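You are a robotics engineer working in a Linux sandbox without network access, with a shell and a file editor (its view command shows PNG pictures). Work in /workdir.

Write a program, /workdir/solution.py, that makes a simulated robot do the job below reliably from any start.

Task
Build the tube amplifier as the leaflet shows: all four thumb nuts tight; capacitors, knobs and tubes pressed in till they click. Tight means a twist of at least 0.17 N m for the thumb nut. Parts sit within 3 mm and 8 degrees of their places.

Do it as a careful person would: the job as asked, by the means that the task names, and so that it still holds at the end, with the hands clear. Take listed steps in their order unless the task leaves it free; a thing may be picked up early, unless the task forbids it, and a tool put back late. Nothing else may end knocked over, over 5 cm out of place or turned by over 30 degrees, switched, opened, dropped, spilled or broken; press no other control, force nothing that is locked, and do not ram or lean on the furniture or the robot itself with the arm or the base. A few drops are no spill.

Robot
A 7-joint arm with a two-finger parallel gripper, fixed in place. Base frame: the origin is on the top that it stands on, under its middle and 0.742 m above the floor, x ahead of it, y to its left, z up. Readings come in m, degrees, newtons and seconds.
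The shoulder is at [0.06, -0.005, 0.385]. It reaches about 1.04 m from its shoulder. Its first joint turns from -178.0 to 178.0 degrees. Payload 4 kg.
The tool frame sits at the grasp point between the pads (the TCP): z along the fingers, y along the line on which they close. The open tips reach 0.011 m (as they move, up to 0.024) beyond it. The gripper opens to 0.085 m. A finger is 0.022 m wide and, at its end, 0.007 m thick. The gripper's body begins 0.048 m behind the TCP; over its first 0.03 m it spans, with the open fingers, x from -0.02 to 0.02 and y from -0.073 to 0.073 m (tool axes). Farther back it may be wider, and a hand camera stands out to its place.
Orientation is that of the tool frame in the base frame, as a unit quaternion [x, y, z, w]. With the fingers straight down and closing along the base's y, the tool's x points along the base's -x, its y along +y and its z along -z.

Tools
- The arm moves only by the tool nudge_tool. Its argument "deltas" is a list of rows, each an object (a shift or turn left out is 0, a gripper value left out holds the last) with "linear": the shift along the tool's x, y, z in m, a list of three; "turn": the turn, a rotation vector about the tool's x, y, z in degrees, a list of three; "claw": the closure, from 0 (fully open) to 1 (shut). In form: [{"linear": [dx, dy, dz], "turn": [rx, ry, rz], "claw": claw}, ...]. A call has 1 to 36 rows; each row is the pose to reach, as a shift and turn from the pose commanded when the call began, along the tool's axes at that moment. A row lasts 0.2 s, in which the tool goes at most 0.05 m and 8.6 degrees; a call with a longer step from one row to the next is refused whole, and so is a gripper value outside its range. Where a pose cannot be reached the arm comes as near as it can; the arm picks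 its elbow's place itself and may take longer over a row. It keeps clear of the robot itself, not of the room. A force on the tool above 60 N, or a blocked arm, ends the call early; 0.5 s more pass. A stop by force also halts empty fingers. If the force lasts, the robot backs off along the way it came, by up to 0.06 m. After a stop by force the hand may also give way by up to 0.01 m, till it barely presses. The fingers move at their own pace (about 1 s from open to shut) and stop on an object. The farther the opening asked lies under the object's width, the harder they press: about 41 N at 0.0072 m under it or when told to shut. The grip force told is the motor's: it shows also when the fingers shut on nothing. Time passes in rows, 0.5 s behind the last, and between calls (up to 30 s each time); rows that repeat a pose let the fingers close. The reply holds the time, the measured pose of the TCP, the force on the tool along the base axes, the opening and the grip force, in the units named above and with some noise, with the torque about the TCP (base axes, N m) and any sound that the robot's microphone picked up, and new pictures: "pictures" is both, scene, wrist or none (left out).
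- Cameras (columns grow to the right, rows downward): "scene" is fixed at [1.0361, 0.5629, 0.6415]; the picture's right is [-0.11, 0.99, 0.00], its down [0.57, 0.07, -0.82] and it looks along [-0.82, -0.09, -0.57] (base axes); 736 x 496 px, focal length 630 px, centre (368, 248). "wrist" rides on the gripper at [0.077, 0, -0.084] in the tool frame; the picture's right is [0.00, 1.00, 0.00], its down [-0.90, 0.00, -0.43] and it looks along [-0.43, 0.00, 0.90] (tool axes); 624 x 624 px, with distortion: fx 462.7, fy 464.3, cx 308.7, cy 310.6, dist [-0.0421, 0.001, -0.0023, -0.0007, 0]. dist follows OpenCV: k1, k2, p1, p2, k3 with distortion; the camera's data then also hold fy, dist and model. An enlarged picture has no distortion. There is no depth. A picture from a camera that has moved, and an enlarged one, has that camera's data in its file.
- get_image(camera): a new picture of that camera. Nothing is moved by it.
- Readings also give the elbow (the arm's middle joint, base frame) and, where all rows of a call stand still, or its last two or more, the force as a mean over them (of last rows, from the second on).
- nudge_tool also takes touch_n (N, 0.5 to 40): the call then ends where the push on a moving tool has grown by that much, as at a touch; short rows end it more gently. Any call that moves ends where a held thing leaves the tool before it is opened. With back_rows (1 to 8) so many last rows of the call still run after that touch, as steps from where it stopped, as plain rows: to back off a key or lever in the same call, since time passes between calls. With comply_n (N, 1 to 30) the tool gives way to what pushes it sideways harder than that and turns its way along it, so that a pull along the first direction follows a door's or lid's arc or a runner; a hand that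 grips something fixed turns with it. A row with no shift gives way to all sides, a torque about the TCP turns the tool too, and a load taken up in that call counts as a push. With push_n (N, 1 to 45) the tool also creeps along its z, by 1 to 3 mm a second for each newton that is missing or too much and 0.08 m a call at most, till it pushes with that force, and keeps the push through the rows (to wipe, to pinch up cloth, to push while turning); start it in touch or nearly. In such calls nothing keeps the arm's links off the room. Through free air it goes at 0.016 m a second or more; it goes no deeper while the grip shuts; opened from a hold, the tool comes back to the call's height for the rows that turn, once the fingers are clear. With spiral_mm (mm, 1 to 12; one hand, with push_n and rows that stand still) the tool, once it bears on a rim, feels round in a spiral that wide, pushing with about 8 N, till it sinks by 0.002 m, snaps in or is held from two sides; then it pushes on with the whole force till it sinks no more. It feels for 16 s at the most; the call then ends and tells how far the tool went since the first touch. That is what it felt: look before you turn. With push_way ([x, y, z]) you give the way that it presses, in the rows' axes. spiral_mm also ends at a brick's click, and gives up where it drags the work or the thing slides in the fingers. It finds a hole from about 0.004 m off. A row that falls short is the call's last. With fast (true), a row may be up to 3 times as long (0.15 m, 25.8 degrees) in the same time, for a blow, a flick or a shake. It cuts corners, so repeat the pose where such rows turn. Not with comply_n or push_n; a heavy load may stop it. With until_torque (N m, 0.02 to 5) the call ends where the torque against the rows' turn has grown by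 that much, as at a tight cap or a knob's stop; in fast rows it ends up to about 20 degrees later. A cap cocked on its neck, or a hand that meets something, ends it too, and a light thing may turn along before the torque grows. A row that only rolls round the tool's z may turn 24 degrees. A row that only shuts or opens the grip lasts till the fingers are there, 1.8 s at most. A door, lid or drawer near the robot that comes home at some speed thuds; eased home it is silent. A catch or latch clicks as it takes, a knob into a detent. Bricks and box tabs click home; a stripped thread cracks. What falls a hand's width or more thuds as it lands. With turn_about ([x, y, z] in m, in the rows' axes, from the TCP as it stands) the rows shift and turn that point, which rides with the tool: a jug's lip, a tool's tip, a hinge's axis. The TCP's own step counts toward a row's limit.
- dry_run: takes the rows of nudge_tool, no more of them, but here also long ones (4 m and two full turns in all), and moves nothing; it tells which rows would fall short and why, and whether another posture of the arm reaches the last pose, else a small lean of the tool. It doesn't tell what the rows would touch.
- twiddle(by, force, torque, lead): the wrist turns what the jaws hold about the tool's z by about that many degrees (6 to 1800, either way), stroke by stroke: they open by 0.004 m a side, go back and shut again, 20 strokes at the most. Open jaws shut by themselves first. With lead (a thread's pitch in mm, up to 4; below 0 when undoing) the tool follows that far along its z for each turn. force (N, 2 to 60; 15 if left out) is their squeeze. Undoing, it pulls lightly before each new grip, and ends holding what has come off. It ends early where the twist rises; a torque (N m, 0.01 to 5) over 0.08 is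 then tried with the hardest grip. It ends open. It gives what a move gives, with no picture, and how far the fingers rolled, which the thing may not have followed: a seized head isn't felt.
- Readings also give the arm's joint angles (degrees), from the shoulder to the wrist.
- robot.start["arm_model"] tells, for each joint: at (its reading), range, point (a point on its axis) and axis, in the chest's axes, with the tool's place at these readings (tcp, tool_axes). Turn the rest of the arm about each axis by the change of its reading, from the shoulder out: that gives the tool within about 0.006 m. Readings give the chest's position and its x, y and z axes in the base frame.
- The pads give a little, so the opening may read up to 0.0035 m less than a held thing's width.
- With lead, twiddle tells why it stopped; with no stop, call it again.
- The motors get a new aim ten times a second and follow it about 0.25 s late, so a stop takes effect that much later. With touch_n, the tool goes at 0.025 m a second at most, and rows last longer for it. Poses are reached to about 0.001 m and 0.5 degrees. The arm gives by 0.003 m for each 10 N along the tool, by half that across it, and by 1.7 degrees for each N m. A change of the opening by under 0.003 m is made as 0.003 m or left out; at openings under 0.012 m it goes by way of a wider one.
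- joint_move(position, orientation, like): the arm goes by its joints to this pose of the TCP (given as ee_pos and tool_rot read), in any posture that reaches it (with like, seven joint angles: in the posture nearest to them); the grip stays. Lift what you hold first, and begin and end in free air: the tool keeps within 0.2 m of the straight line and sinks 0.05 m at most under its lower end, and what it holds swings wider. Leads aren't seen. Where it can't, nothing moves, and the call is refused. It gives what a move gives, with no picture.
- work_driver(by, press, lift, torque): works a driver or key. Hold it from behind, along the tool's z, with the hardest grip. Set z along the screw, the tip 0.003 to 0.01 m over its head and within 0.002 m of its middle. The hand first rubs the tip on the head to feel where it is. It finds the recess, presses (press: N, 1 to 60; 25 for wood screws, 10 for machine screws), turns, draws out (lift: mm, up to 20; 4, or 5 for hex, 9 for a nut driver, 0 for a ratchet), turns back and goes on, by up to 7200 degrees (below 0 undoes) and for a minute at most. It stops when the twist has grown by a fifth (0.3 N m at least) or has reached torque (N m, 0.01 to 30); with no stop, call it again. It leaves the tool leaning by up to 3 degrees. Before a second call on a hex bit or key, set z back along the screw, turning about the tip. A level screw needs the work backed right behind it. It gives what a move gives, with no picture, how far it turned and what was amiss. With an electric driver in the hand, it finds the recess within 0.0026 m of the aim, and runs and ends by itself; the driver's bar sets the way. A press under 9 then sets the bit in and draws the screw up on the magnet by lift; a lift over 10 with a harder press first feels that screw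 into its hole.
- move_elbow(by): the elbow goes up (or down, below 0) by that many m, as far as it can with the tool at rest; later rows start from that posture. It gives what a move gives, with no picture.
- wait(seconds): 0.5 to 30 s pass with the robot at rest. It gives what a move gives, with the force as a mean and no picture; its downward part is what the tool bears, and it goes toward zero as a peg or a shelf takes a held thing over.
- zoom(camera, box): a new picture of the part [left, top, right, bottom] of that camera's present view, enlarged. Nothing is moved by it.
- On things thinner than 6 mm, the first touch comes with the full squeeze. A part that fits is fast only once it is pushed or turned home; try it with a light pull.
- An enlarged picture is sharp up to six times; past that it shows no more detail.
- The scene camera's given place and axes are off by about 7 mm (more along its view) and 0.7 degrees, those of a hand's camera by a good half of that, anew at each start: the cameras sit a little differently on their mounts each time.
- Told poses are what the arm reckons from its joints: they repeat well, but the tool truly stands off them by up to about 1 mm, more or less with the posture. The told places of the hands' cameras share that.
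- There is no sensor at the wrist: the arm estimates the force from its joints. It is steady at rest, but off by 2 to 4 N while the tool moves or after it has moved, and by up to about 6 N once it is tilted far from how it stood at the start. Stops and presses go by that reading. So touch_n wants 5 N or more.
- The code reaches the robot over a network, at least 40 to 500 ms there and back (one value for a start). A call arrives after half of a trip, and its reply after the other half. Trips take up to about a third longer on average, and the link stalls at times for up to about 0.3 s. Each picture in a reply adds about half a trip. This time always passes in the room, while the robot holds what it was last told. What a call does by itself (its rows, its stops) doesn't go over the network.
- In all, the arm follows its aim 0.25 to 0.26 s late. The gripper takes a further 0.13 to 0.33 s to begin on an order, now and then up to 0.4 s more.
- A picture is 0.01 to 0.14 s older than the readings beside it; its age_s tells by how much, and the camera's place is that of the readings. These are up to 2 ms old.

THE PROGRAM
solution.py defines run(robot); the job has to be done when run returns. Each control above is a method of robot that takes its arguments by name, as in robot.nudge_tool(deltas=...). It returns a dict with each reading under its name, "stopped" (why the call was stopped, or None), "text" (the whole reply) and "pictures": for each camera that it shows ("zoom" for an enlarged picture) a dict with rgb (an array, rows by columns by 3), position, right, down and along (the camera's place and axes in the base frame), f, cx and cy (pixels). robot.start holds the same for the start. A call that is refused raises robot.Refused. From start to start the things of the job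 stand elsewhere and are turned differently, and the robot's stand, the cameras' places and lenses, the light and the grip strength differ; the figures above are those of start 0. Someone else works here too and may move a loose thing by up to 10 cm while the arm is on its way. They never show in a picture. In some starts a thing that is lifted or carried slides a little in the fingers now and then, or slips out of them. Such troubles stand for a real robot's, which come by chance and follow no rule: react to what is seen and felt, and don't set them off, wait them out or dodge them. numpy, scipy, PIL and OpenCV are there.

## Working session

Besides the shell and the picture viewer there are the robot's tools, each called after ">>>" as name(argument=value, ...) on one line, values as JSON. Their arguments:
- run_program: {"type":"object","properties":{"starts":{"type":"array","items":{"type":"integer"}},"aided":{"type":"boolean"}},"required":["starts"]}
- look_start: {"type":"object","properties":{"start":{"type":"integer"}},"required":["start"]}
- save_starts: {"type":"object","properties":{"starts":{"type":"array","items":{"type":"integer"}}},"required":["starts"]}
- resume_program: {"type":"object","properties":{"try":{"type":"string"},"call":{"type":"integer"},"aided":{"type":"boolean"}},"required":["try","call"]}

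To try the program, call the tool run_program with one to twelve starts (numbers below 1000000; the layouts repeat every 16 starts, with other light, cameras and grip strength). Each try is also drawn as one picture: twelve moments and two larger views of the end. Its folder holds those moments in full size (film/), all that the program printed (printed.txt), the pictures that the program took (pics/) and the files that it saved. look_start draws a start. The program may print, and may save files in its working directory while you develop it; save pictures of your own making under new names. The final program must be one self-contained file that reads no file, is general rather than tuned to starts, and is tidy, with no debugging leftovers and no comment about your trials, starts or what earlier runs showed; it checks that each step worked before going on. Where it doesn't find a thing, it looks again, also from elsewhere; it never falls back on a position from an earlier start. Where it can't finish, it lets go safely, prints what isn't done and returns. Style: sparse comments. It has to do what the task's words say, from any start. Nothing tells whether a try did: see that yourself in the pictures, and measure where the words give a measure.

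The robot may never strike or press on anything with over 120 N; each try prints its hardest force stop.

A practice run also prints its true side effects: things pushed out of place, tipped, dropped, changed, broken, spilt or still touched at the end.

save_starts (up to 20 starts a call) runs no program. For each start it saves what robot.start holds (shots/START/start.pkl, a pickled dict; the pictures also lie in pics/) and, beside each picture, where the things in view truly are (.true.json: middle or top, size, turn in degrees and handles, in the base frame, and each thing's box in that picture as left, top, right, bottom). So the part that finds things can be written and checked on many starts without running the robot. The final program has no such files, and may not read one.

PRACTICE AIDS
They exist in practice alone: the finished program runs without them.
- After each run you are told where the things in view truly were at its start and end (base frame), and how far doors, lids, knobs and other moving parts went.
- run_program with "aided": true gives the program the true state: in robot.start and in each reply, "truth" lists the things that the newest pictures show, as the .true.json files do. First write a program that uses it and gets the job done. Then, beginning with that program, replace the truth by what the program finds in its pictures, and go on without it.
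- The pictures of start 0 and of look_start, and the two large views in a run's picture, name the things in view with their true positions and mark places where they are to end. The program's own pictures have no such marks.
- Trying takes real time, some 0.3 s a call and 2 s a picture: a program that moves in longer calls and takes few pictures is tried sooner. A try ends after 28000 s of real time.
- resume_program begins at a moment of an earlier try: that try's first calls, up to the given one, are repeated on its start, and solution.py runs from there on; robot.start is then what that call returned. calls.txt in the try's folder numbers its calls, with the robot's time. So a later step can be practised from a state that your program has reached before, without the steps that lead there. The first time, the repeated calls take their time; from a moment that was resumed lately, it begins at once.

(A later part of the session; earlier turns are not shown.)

```bash
cd /workdir; ls -la . src dev; cat src/00_head.py src/05_shapes.py
```

```text
.:
total 88
drwxr-xr-x 10 agent agent  4096 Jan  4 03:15 .
drwxr-xr-x 22 root  root   4096 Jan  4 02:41 ..
drwxr-xr-x  2 agent agent  4096 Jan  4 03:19 __pycache__
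drwxr-xr-x  2 agent agent  4096 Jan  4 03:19 bak
drwxr-xr-x  2 agent agent  4096 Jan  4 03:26 dev
drwxr-xr-x  2 agent agent  4096 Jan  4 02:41 pics
drwxr-xr-x 30 agent agent  4096 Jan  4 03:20 runs
drwxr-xr-x 28 agent agent  4096 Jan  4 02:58 shots
-rw-r--r--  1 agent agent 37721 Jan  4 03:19 solution.py
drwxr-xr-x  2 agent agent  4096 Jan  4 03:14 src
drwxr-xr-x  3 agent agent  4096 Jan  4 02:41 start0

dev:
total 14776
drwxr-xr-x  2 agent agent    4096 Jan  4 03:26 .
drwxr-xr-x 10 agent agent    4096 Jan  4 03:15 ..
-rw-r--r--  1 agent agent 3207115 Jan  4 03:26 a.png
-rw-r--r--  1 agent agent 1733509 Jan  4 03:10 b.png
-rwxr-xr-x  1 agent agent     328 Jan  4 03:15 b.sh
-rw-r--r--  1 agent agent    3138 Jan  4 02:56 ba.py
-rw-r--r--  1 agent agent    2264 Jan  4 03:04 c1.py
-rw-r--r--  1 agent agent    3263 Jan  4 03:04 c2.py
-rw-r--r--  1 agent agent    1187 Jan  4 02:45 e1.py
-rw-r--r--  1 agent agent    1856 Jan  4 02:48 e2.py
-rw-r--r--  1 agent agent    1983 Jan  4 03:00 e3.py
-rw-r--r--  1 agent agent     992 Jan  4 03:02 e4.py
-rw-r--r--  1 agent agent    3700 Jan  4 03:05 e5.py
-rw-r--r--  1 agent agent     602 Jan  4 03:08 e6.py
-rw-r--r--  1 agent agent    1164 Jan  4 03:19 e7.py
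-rw-r--r--  1 agent agent    2679 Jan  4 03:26 env.py
-rw-r--r--  1 agent agent    1256 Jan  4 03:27 fake.py
-rw-r--r--  1 agent agent    1678 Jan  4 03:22 ik.py
-rw-r--r--  1 agent agent    1159 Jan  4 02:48 kin0.py
-rw-r--r--  1 agent agent    1468 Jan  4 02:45 lib0.py
-rw-r--r--  1 agent agent    1382 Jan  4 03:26 logger.py
-rw-r--r--  1 agent agent 2542338 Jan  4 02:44 m0.png
-rw-r--r--  1 agent agent 2560207 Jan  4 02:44 m1.png
-rw-r--r--  1 agent agent     479 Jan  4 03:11 m1.py
-rw-r--r--  1 agent agent 2500649 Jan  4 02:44 m2.png
-rw-r--r--  1 agent agent 2456044 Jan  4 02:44 m3.png
-rw-r--r--  1 agent agent     626 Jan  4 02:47 mont.py
-rw-r--r--  1 agent agent    1368 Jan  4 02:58 o1.py
-rw-r--r--  1 agent agent     896 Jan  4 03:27 t.py
-rw-r--r--  1 agent agent     457 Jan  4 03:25 t2.py
-rw-r--r--  1 agent agent     940 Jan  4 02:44 tab.py
-rw-r--r--  1 agent agent     153 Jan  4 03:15 tail.py
-rw-r--r--  1 agent agent    2099 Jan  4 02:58 tri.py
-rw-r--r--  1 agent agent    1030 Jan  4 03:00 util.py
-rw-r--r--  1 agent agent     479 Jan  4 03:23 v1.py

src:
total 60
drwxr-xr-x  2 agent agent 4096 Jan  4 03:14 .
drwxr-xr-x 10 agent agent 4096 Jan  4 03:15 ..
-rw-r--r--  1 agent agent 1795 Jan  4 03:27 00_head.py
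-rw-r--r--  1 agent agent 5087 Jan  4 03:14 05_shapes.py
-rw-r--r--  1 agent agent 8891 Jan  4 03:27 10_arm.py
-rw-r--r--  1 agent agent 1926 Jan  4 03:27 17_things.py
-rw-r--r--  1 agent agent 6894 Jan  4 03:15 20_vision.py
-rw-r--r--  1 agent agent 2749 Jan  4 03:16 25_finding.py
-rw-r--r--  1 agent agent 7685 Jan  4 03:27 30_bench.py
-rw-r--r--  1 agent agent 3290 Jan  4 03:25 35_survey.py
"""Builds the tube amplifier. Lengths are in mm, angles in degrees, poses are 4x4 matrices."""
import itertools

import cv2
import numpy as np
from scipy import ndimage
from scipy.spatial.transform import Rotation

X, Y, Z = np.eye(3)
DOWN = np.diag([-1.0, 1.0, -1.0])


class Trouble(Exception):
    """A step did not work out and may be tried again."""


def unit(v):
    v = np.asarray(v, float)
    return v / np.maximum(np.linalg.norm(v, axis=-1, keepdims=True), 1e-12)


def norm(v):
    return np.linalg.norm(v, axis=-1)


def wrap(angle):
    return (angle + 180) % 360 - 180


def rot(vector):
    """The matrix of a rotation vector."""
    angle = np.radians(norm(vector))[..., None, None]
    K = np.cross(np.eye(3), unit(vector)[..., None, :])
    return np.eye(3) + np.sin(angle) * K + (1 - np.cos(angle)) * (K @ K)


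def rotvec(matrix):
    return Rotation.from_matrix(matrix).as_rotvec(degrees=True)


def heading(v):
    return np.degrees(np.arctan2(v[..., 1], v[..., 0]))


def angle_between(a, b):
    return np.degrees(np.arccos(np.clip(np.sum(unit(a) * unit(b), axis=-1), -1, 1)))


def swing(a, b):
    """The shortest turn that takes direction a to b, as a rotation vector."""
    axis = np.cross(a, b) + 1e-10 * np.cross(a, [0.6, 0.64, 0.48])
    return unit(axis) * angle_between(a, b)[..., None]


def pose(position=(0, 0, 0), rotation=np.eye(3)):
    T = np.zeros(np.broadcast_shapes(np.shape(position)[:-1], np.shape(rotation)[:-2]) + (4, 4))
    T[..., :3, 3], T[..., :3, :3], T[..., 3, 3] = position, rotation, 1
    return T


def turned(vector):
    return pose(rotation=rot(vector))


def inverse(T):
    return np.linalg.inv(T)


def apply(T, points):
    return np.asarray(points, float) @ T[:3, :3].T + T[:3, 3]


def shifted(T, by):
    return pose(by) @ T


# ---------------------------------------------------------------- shapes

class Solid:
    """A box, or a cylinder along z, by its middle's pose and its half sizes."""

    def __init__(self, T, half, is_round=False):
        self.T, self.half, self.is_round = T, np.array(half, float), is_round

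    def distance(self, points):
        local = np.abs((points - self.T[:3, 3]) @ self.T[:3, :3])
        if self.is_round:
            out = np.stack([np.hypot(local[..., 0], local[..., 1]), local[..., 2]], -1) - self.half[1:]
        else:
            out = local - self.half
        return norm(np.maximum(out, 0)) + np.minimum(out.max(-1), 0)

    def corners(self, grow=0.0):
        return apply(self.T, np.array(list(itertools.product((-1, 1), repeat=3))) * (self.half + grow))


def block(x, y, length, width, low, high):
    return Solid(pose([x, y, (low + high) / 2]), [length / 2, width / 2, (high - low) / 2])


def post(x, y, radius, low, high):
    return Solid(pose([x, y, (low + high) / 2]), [radius, radius, (high - low) / 2], True)


def placed(solids, T):
    return [Solid(T @ solid.T, solid.half, solid.is_round) for solid in solids]


def hidden(points, eye, solids):
    """Which of the points the solids hide from the eye."""
    steps = np.concatenate([np.geomspace(1, 60, 32), np.arange(70, 330, 12)])
    ray = eye - points
    way = (eye - ray)[:, None] + unit(ray)[:, None] * np.minimum(steps, norm(ray)[:, None])[..., None]
    covered = np.zeros(len(way), bool)
    for solid in solids:
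        near = solid.distance(way[:, 20::4]).min(-1) < 26
        covered[near] |= solid.distance(way[near]).min(-1) < -0.35
    return covered


def clearance(poses, spheres, solids, enough=20.0):
    """How far a body of spheres stays from the solids at each pose, up to enough."""
    centres = poses[:, None, :3, 3] + spheres[:, :3] @ np.swapaxes(poses[:, :3, :3], 1, 2)
    cells = np.unique(np.floor(spheres[:, :3] / 60 + [0.5, 0, 0.5]), axis=0, return_inverse=True)[1].ravel()
    groups = [np.flatnonzero(cells == cell) for cell in range(cells.max() + 1)]
    middles = np.stack([centres[:, group].mean(1) for group in groups], 1)
    sizes = [(norm(spheres[group, :3] - spheres[group, :3].mean(0)) + spheres[group, 3]).max() for group in groups]
    least = np.full(len(poses), float(enough))
    for solid in solids:
        near = solid.distance(middles) - sizes < least[:, None]
        for k in np.flatnonzero(near.any(0)):
            gaps = solid.distance(centres[np.ix_(near[:, k], groups[k])]) - spheres[groups[k], 3]
            least[near[:, k]] = np.minimum(least[near[:, k]], gaps.min(-1))
    return least


def rim(x, y, radius, z, outward=1, count=None):
    """A level circle as points, tangents and the normals of the wall that it bounds."""
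    turn = np.linspace(0, 2 * np.pi, count or int(12 + 3 * radius), endpoint=False)
    out = np.stack([np.cos(turn), np.sin(turn), 0 * turn], -1)
    return [x, y, z] + radius * out, np.cross(Z, out), outward * out


def border(x, y, length, width, z, step=4.0):
    """The same for a level rectangle, without its corners."""
    sides = []
    for out, half, span in ((X, length, width), (-X, length, width), (Y, width, length), (-Y, width, length)):
        along = np.cross(Z, out)
        points = [x, y, z] + out * half / 2 + np.arange(4 - span / 2, span / 2 - 3, step)[:, None] * along
        sides.append((points, 0 * points + along, 0 * points + out))
    return tuple(np.concatenate(column) for column in zip(*sides))


class Shape:
    """What a thing fills and the edges that it shows.

    tops bound a face that looks up, bottoms one that looks down; brinks count only where their wall is
    turned away from the eye; rods show their two flanks.
    """

    def __init__(self, solids, tops=(), bottoms=(), brinks=(), rods=(), opaque=None):
        self.solids, self.tops, self.bottoms, self.brinks, self.rods = solids, tops, bottoms, brinks, rods
        self.opaque = solids if opaque is None else opaque

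    def outline(self, eye):
        found = []
        for edges, face in ((self.tops, 1), (self.bottoms, -1), (self.brinks, 0)):
            for points, tangents, walls in edges:
                wall_seen = np.sum(unit(eye - points) * walls, axis=-1)
                keep = (wall_seen > 0) | (face * (eye[2] - points[:, 2]) > 0) if face else wall_seen < 0.03
                found.append((points[keep], tangents[keep]))
        for rod in self.rods:
            toward = (eye - rod.T[:3, 3]) * [1, 1, 0]
            near = rod.half[0] / max(norm(toward), 1e-6)
            length = 2 * rod.half[2] * norm(toward) / norm(eye - rod.T[:3, 3])
            if near < 1 and length > 1.5:
                line = rod.T[:3, 3] + np.linspace(-0.9, 0.9, int(length) + 4)[:, None] * rod.half[2] * Z
                for side in (-1, 1):
                    out = near * unit(toward) + side * np.sqrt(1 - near ** 2) * np.cross(Z, unit(toward))
                    found.append((line + rod.half[0] * out, 0 * line + Z))
        return tuple(np.concatenate(column) for column in zip(*found))
```

```bash
cd /workdir; cat src/10_arm.py src/17_things.py
```

```text
# ---------------------------------------------------------------- the arm

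LENS = pose([77.3, 0.7, -84.0], rot(-25.47 * Y) @ rot(90 * Z))
OPEN = 85.3
JOINT_SPAN = np.array([[-70, -20, -75, 10, -125, -113, -166], [99, 100, 75, 144, 125, 113, 166]])


def tip_reach(gap):
    """How far the finger tips stand beyond the TCP at this opening."""
    return np.sqrt(57.5 ** 2 - (gap / 2 - 5.7) ** 2) - 33.2


def hand_spheres(gap):
    """The hand as spheres (x, y, z, radius) in the tool frame."""
    half, tip = gap / 2, tip_reach(gap)
    found = [(x, half + y, tip - z, 0) for x in np.linspace(-11, 11, 5) for y in (0, 7.5)
             for z in (0, 4, 9, 15, 22, 30)]
    links = [((-4, 4), (half + 10, tip - 9.5), (half + 10, tip - 36), 3.5, 5),
             ((-7, 0, 7), (half + 8, tip - 44), (half + 25.5, tip - 51), 7, 3),
             ((-13, 0, 13), (half + 7.5, tip - 44), (13, -77), 6.5, 6),
             ((-6, 6), (half + 25.5, tip - 51), (56 + half / 6, -63 - half / 1.8), 8, 6),
             ((0,), (0, -70), (24, -78), 22, 2),
             ((0,), (0, -125), (0, -150), 42, 2),
             ((0,), (0, -190), (0, -310), 48, 4),
             ((80,), (0, -98), (0, -98), 21, 1),
             ((52,), (0, -114), (0, -114), 12, 1),
             ((-41,), (0, -94), (20, -94), 16, 2),
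             ((-41,), (0, -110), (20, -110), 16, 2),
             ((57,), (0, -151), (28, -151), 23, 2)]
    for xs, first, last, radius, count in links:
        found += [(x, y, z, radius) for x in xs for y, z in np.linspace(first, last, count)]
    return np.unique(np.concatenate([found, np.multiply(found, [1, -1, 1, 1])]), axis=0)


def hand_blinds(gap):
    """The parts of the hand that stand in its camera's view, in the tool frame."""
    half, tip = gap / 2, tip_reach(gap)
    found = [block(0, 0, 44, 90, -95, -54)]
    for side in (-1, 1):
        found += [block(0, side * (half + 3.75), 22, 7.5, tip - 38, tip),
                  block(0, side * (half + 7), 16, 14, tip - 38, tip - 5),
                  block(0, side * (half + 17), 39, 34, -90, tip - 37)]
    return found


def pad_edges(gap):
    """Points and tangents of the pads' edges that the hand's camera sees, in the tool frame."""
    lines = [((11, 1.55, -4), (11, 1.55, -35), 16), ((11, 6.65, -4), (11, 6.65, -35), 16),
             ((11, 2.3, -37), (11, 6, -37), 6), ((-11, 0.05, -4), (-11, 0.05, -35), 16), ((-8, 0.05, 0), (8, 0.05, 0), 10)]
    points = np.concatenate([np.linspace(*line) for line in lines]) + [0, gap / 2, tip_reach(gap)]
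    tangents = np.concatenate([[unit(np.subtract(b, a))] * count for a, b, count in lines])
    return tuple(np.concatenate([one, one * [1, -1, 1]]) for one in (points, tangents))


def strain(q):
    """How awkward joint angles are; 100 or more where they are not to be used."""
    outside = np.any((q < JOINT_SPAN[0]) | (q > JOINT_SPAN[1]), axis=-1)
    return (100 * outside + (q[..., 2] / 60) ** 2 + (q[..., 4] / 60) ** 2 + (q[..., 6] / 130) ** 4
            + (np.maximum(26 - q[..., 3], 0) / 10) ** 2 + (np.maximum(q[..., 3] - 136, 0) / 6) ** 2)


class Arm:
    def __init__(self, robot):
        self.robot = robot
        model, chest = robot.start["arm_model"], 1000 * np.array(robot.start["chest position"])
        self.pivots, self.axes, self.zero = 1000 * np.array(model["point"]) + chest, unit(model["axis"]), model["at"]
        self.tool = pose(1000 * np.array(model["tcp"]) + chest, np.transpose(model["tool_axes"]))
        self.shoulder = np.r_[self.pivots[0, :2], self.pivots[1, 2]]
        self.upper, self.fore, self.hand = norm(np.diff([*self.pivots[1::2], self.tool[:3, 3]], axis=0))
        self.read(robot.start)
        self.aim = self.pose

    def read(self, reply):
        self.reply = reply
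        self.pose = pose(1000 * np.array(reply["ee_pos"]), Rotation.from_quat(reply["tool_rot"]).as_matrix())
        self.joints = np.array(reply["joint angles"])
        self.force = np.array(reply["ft_force"])
        self.gap = min(1000 * reply["finger_gap"], OPEN)
        return reply

    def links(self, q):
        """The tool's pose and the joints' pivots and axes at these joint angles."""
        turns = pose(self.pivots) @ turned(self.axes * (q - self.zero)[:, None]) @ pose(-self.pivots)
        frames = np.array(list(itertools.accumulate(turns, np.matmul)))
        pivots, axes = (np.einsum("nij,nj->ni", frames[:, :3, :3], v) for v in (self.pivots, self.axes))
        return frames[-1] @ self.tool, pivots + frames[:, :3, 3], axes

    def track(self, q, poses):
        """The joint angles that the arm will take as it follows the poses from q."""
        found = []
        for goal in poses:
            for _ in range(2):
                T, pivots, axes = self.links(q)
                J = np.r_[np.cross(axes, T[:3, 3] - pivots).T / 1000, axes.T]
                miss = np.r_[np.degrees((goal - T)[:3, 3] / 1000), rotvec(goal[:3, :3] @ T[:3, :3].T)]
                q = q + J.T @ np.linalg.solve(J @ J.T + 1e-5 * np.eye(6), miss)
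            found.append(q)
        return np.array(found)

    def posture(self, poses):
        """The least awkward joint angles for these poses."""
        R = poses[..., None, :3, :3]
        wrist = poses[..., None, :3, 3] - self.hand * R[..., 2] - self.shoulder
        q1 = np.minimum(heading(wrist) + np.arange(-36, 37, 12), JOINT_SPAN[1, 0] - 6)
        ahead = np.sum(wrist * rot(q1[..., None] * Z)[..., 0], axis=-1)
        near = (norm(wrist) ** 2 + self.upper ** 2 - self.fore ** 2) / (2 * self.upper * np.hypot(ahead, wrist[..., 2]))
        q2 = np.degrees(np.arctan2(ahead, wrist[..., 2]) - np.arccos(np.clip(near, -1, 1)))
        upper = rot(q1[..., None] * Z) @ rot(q2[..., None] * Y)
        fore = np.sum(upper * wrist[..., None], axis=-2) - self.upper * Z
        q3, q4 = -heading(fore), np.where(near < 1, angle_between(fore, Z), 0)
        M = np.swapaxes(upper @ rot(-q3[..., None] * Z) @ rot(q4[..., None] * Y), -1, -2) @ R * [-1, -1, 1]
        side = np.where(M[..., 0, 2:] < 0, -1, 1)
        q5, q6 = -heading(side * M[..., 2]), side[..., 0] * angle_between(M[..., 2], Z)
        q = np.stack([q1, q2, q3, q4, q5, q6, -heading(side * M[..., 2, :] * [-1, 1, 1])], -1)
        return np.take_along_axis(q, strain(q).argmin(-1)[..., None, None], -2)[..., 0, :]

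    def twist(self, T):
        """A pose as bearing of the wrist, lean of the tool and its roll from 'camera outward'."""
        bearing = heading(T[..., :3, 3] - self.hand * T[..., :3, 2] - self.shoulder)
        lean = swing(-Z, T[..., :3, 2])
        return bearing, lean, wrap(heading((rot(-lean) @ T[..., :3, :3])[..., 0]) - bearing)

    def line(self, start, goal, step=40.0, turn=8.0):
        """Poses on the straight way to goal that roll the way round which the last joint allows."""
        (b0, lean0, roll0), (b1, lean1, roll1) = self.twist(start), self.twist(goal)
        spin = wrap(b1 - b0) + roll1 - roll0
        if abs(wrap(spin)) < 20:
            spin = wrap(spin)
        shift = goal[:3, 3] - start[:3, 3]
        level = rot(-lean0) @ start[:3, :3]
        for count in itertools.count(max(1, int(np.ceil(max(norm(shift) / step, abs(spin) / turn))))):
            s = np.arange(count + 1)[:, None] / count
            R = rot(lean0 + s * (lean1 - lean0)) @ rot(s * spin * Z) @ level
            if norm(rotvec(np.swapaxes(R[:-1], 1, 2) @ R[1:])).max() <= turn + 0.1:
                return pose(start[:3, 3] + s * shift, R)[1:]

    def rows(self, poses, gaps=()):
        rows = [{"linear": (T[:3, 3] / 1000).tolist(), "turn": rotvec(T[:3, :3]).tolist()}
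                for T in inverse(self.aim) @ np.array(poses)]
        for row, gap in zip(rows, gaps):
            if gap is not None:
                row["claw"] = float(np.clip(1 - gap / OPEN, 0, 1))
        return rows

    def follow(self, poses, gap=None, **options):
        """Runs through the poses, with one opening or one for each; returns why the arm stopped early, or None."""
        gaps = gap if isinstance(gap, list) else [gap] * len(poses)
        for first in range(0, len(poses), 36):
            part = poses[first:first + 36]
            reply = self.read(self.robot.nudge_tool(deltas=self.rows(part, gaps[first:]), **options))
            stopped = reply["stopped"] or ("out of reach" if "out of reach" in reply["text"] else None)
            self.aim = self.pose if stopped or "push_n" in options or "comply_n" in options else part[-1]
            if stopped:
                return stopped
        return None

    def by_joints(self, goal, like):
        self.read(self.robot.joint_move(position=(goal[:3, 3] / 1000).tolist(),
                                        orientation=Rotation.from_matrix(goal[:3, :3]).as_quat().tolist(),
                                        like=like.tolist()))
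        self.aim = self.pose if self.reply["stopped"] else goal
        return self.reply["stopped"]


# ---------------------------------------------------------------- the things

STUDS = [(-88, 46), (88, 46), (88, -46), (-88, -46)]
SOCKETS = [(55, 16), (-55, 16)]
RINGS = [(21, 43), (-21, 43)]
SHAFTS = [(45, -36), (0, -36), (-45, -36)]
PEGS = [(x, -75) for x in (-335, -285, -235, -185)]
TABLE_TOP = -9.0

STAND = [block(15, 45, 210, 340, 67, 101), post(-45, 160, 38, 100, 900), post(0, 0, 118, -10, 70),
         post(60, 0, 50, 100, 440)]
TABLE = block(0, -50, 1200, 800, -60, TABLE_TOP)
MAT = Shape([block(0, 0, 840, 320, -40, 0)], brinks=[border(0, 0, 840, 320, 0, 8)])
LEAFLET = Solid(pose([0, 166, TABLE_TOP], rot(-31 * X)) @ pose([0, 20, 152]), [212, 20, 155])
FITTINGS = [LEAFLET, block(0, 270, 424, 200, -20, -7), block(0, 340, 424, 50, -9, 220),
            block(-530, 230, 160, 160, -10, 2000), block(220, 115, 120, 40, -5, 13),
            *[post(x, y, 2.5, 0, 12) for x, y in PEGS]]

PLINTH = Shape([block(0, 0, 240, 150, 0, 24), *[post(x, y, 3, 24, 74) for x, y in STUDS]],
               brinks=[border(0, 0, 239.4, 149.4, 23)], rods=[post(x, y, 3, 63, 73) for x, y in STUDS])
BOARD = Shape([block(0, 0, 200, 115, 0, 2), block(0, 2.5, 26, 30, 2, 25),
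               *[post(x, y, 14.5, 2, 36) for x, y in SOCKETS], *[post(x, y, 11.8, 2, 7.2) for x, y in RINGS],
               *[block(x, y, 16, 16, 2, 19) for x, y in SHAFTS], *[post(x, y, 4, 19, 46) for x, y in SHAFTS]],
              tops=[*[rim(x, y, r, 36) for x, y in SOCKETS for r in (14.5, 10)],
                    *[rim(x, y, r, 7.2) for x, y in RINGS for r in (11.85, 9.4)]],
              brinks=[border(0, 0, 200, 115, 2), *[rim(x, y, 3.75, 2, -1) for x, y in STUDS]])
PLATE = Shape([block(0, 0, 200, 115, 0, 2), block(0, 16, 44, 44, 2, 37)],
              brinks=[border(0, 0, 200, 115, 2), *[rim(x, y, r, 2, -1) for r, spots in
                                                   ((3.7, STUDS), (6, SHAFTS), (16, SOCKETS)) for x, y in spots]])
```

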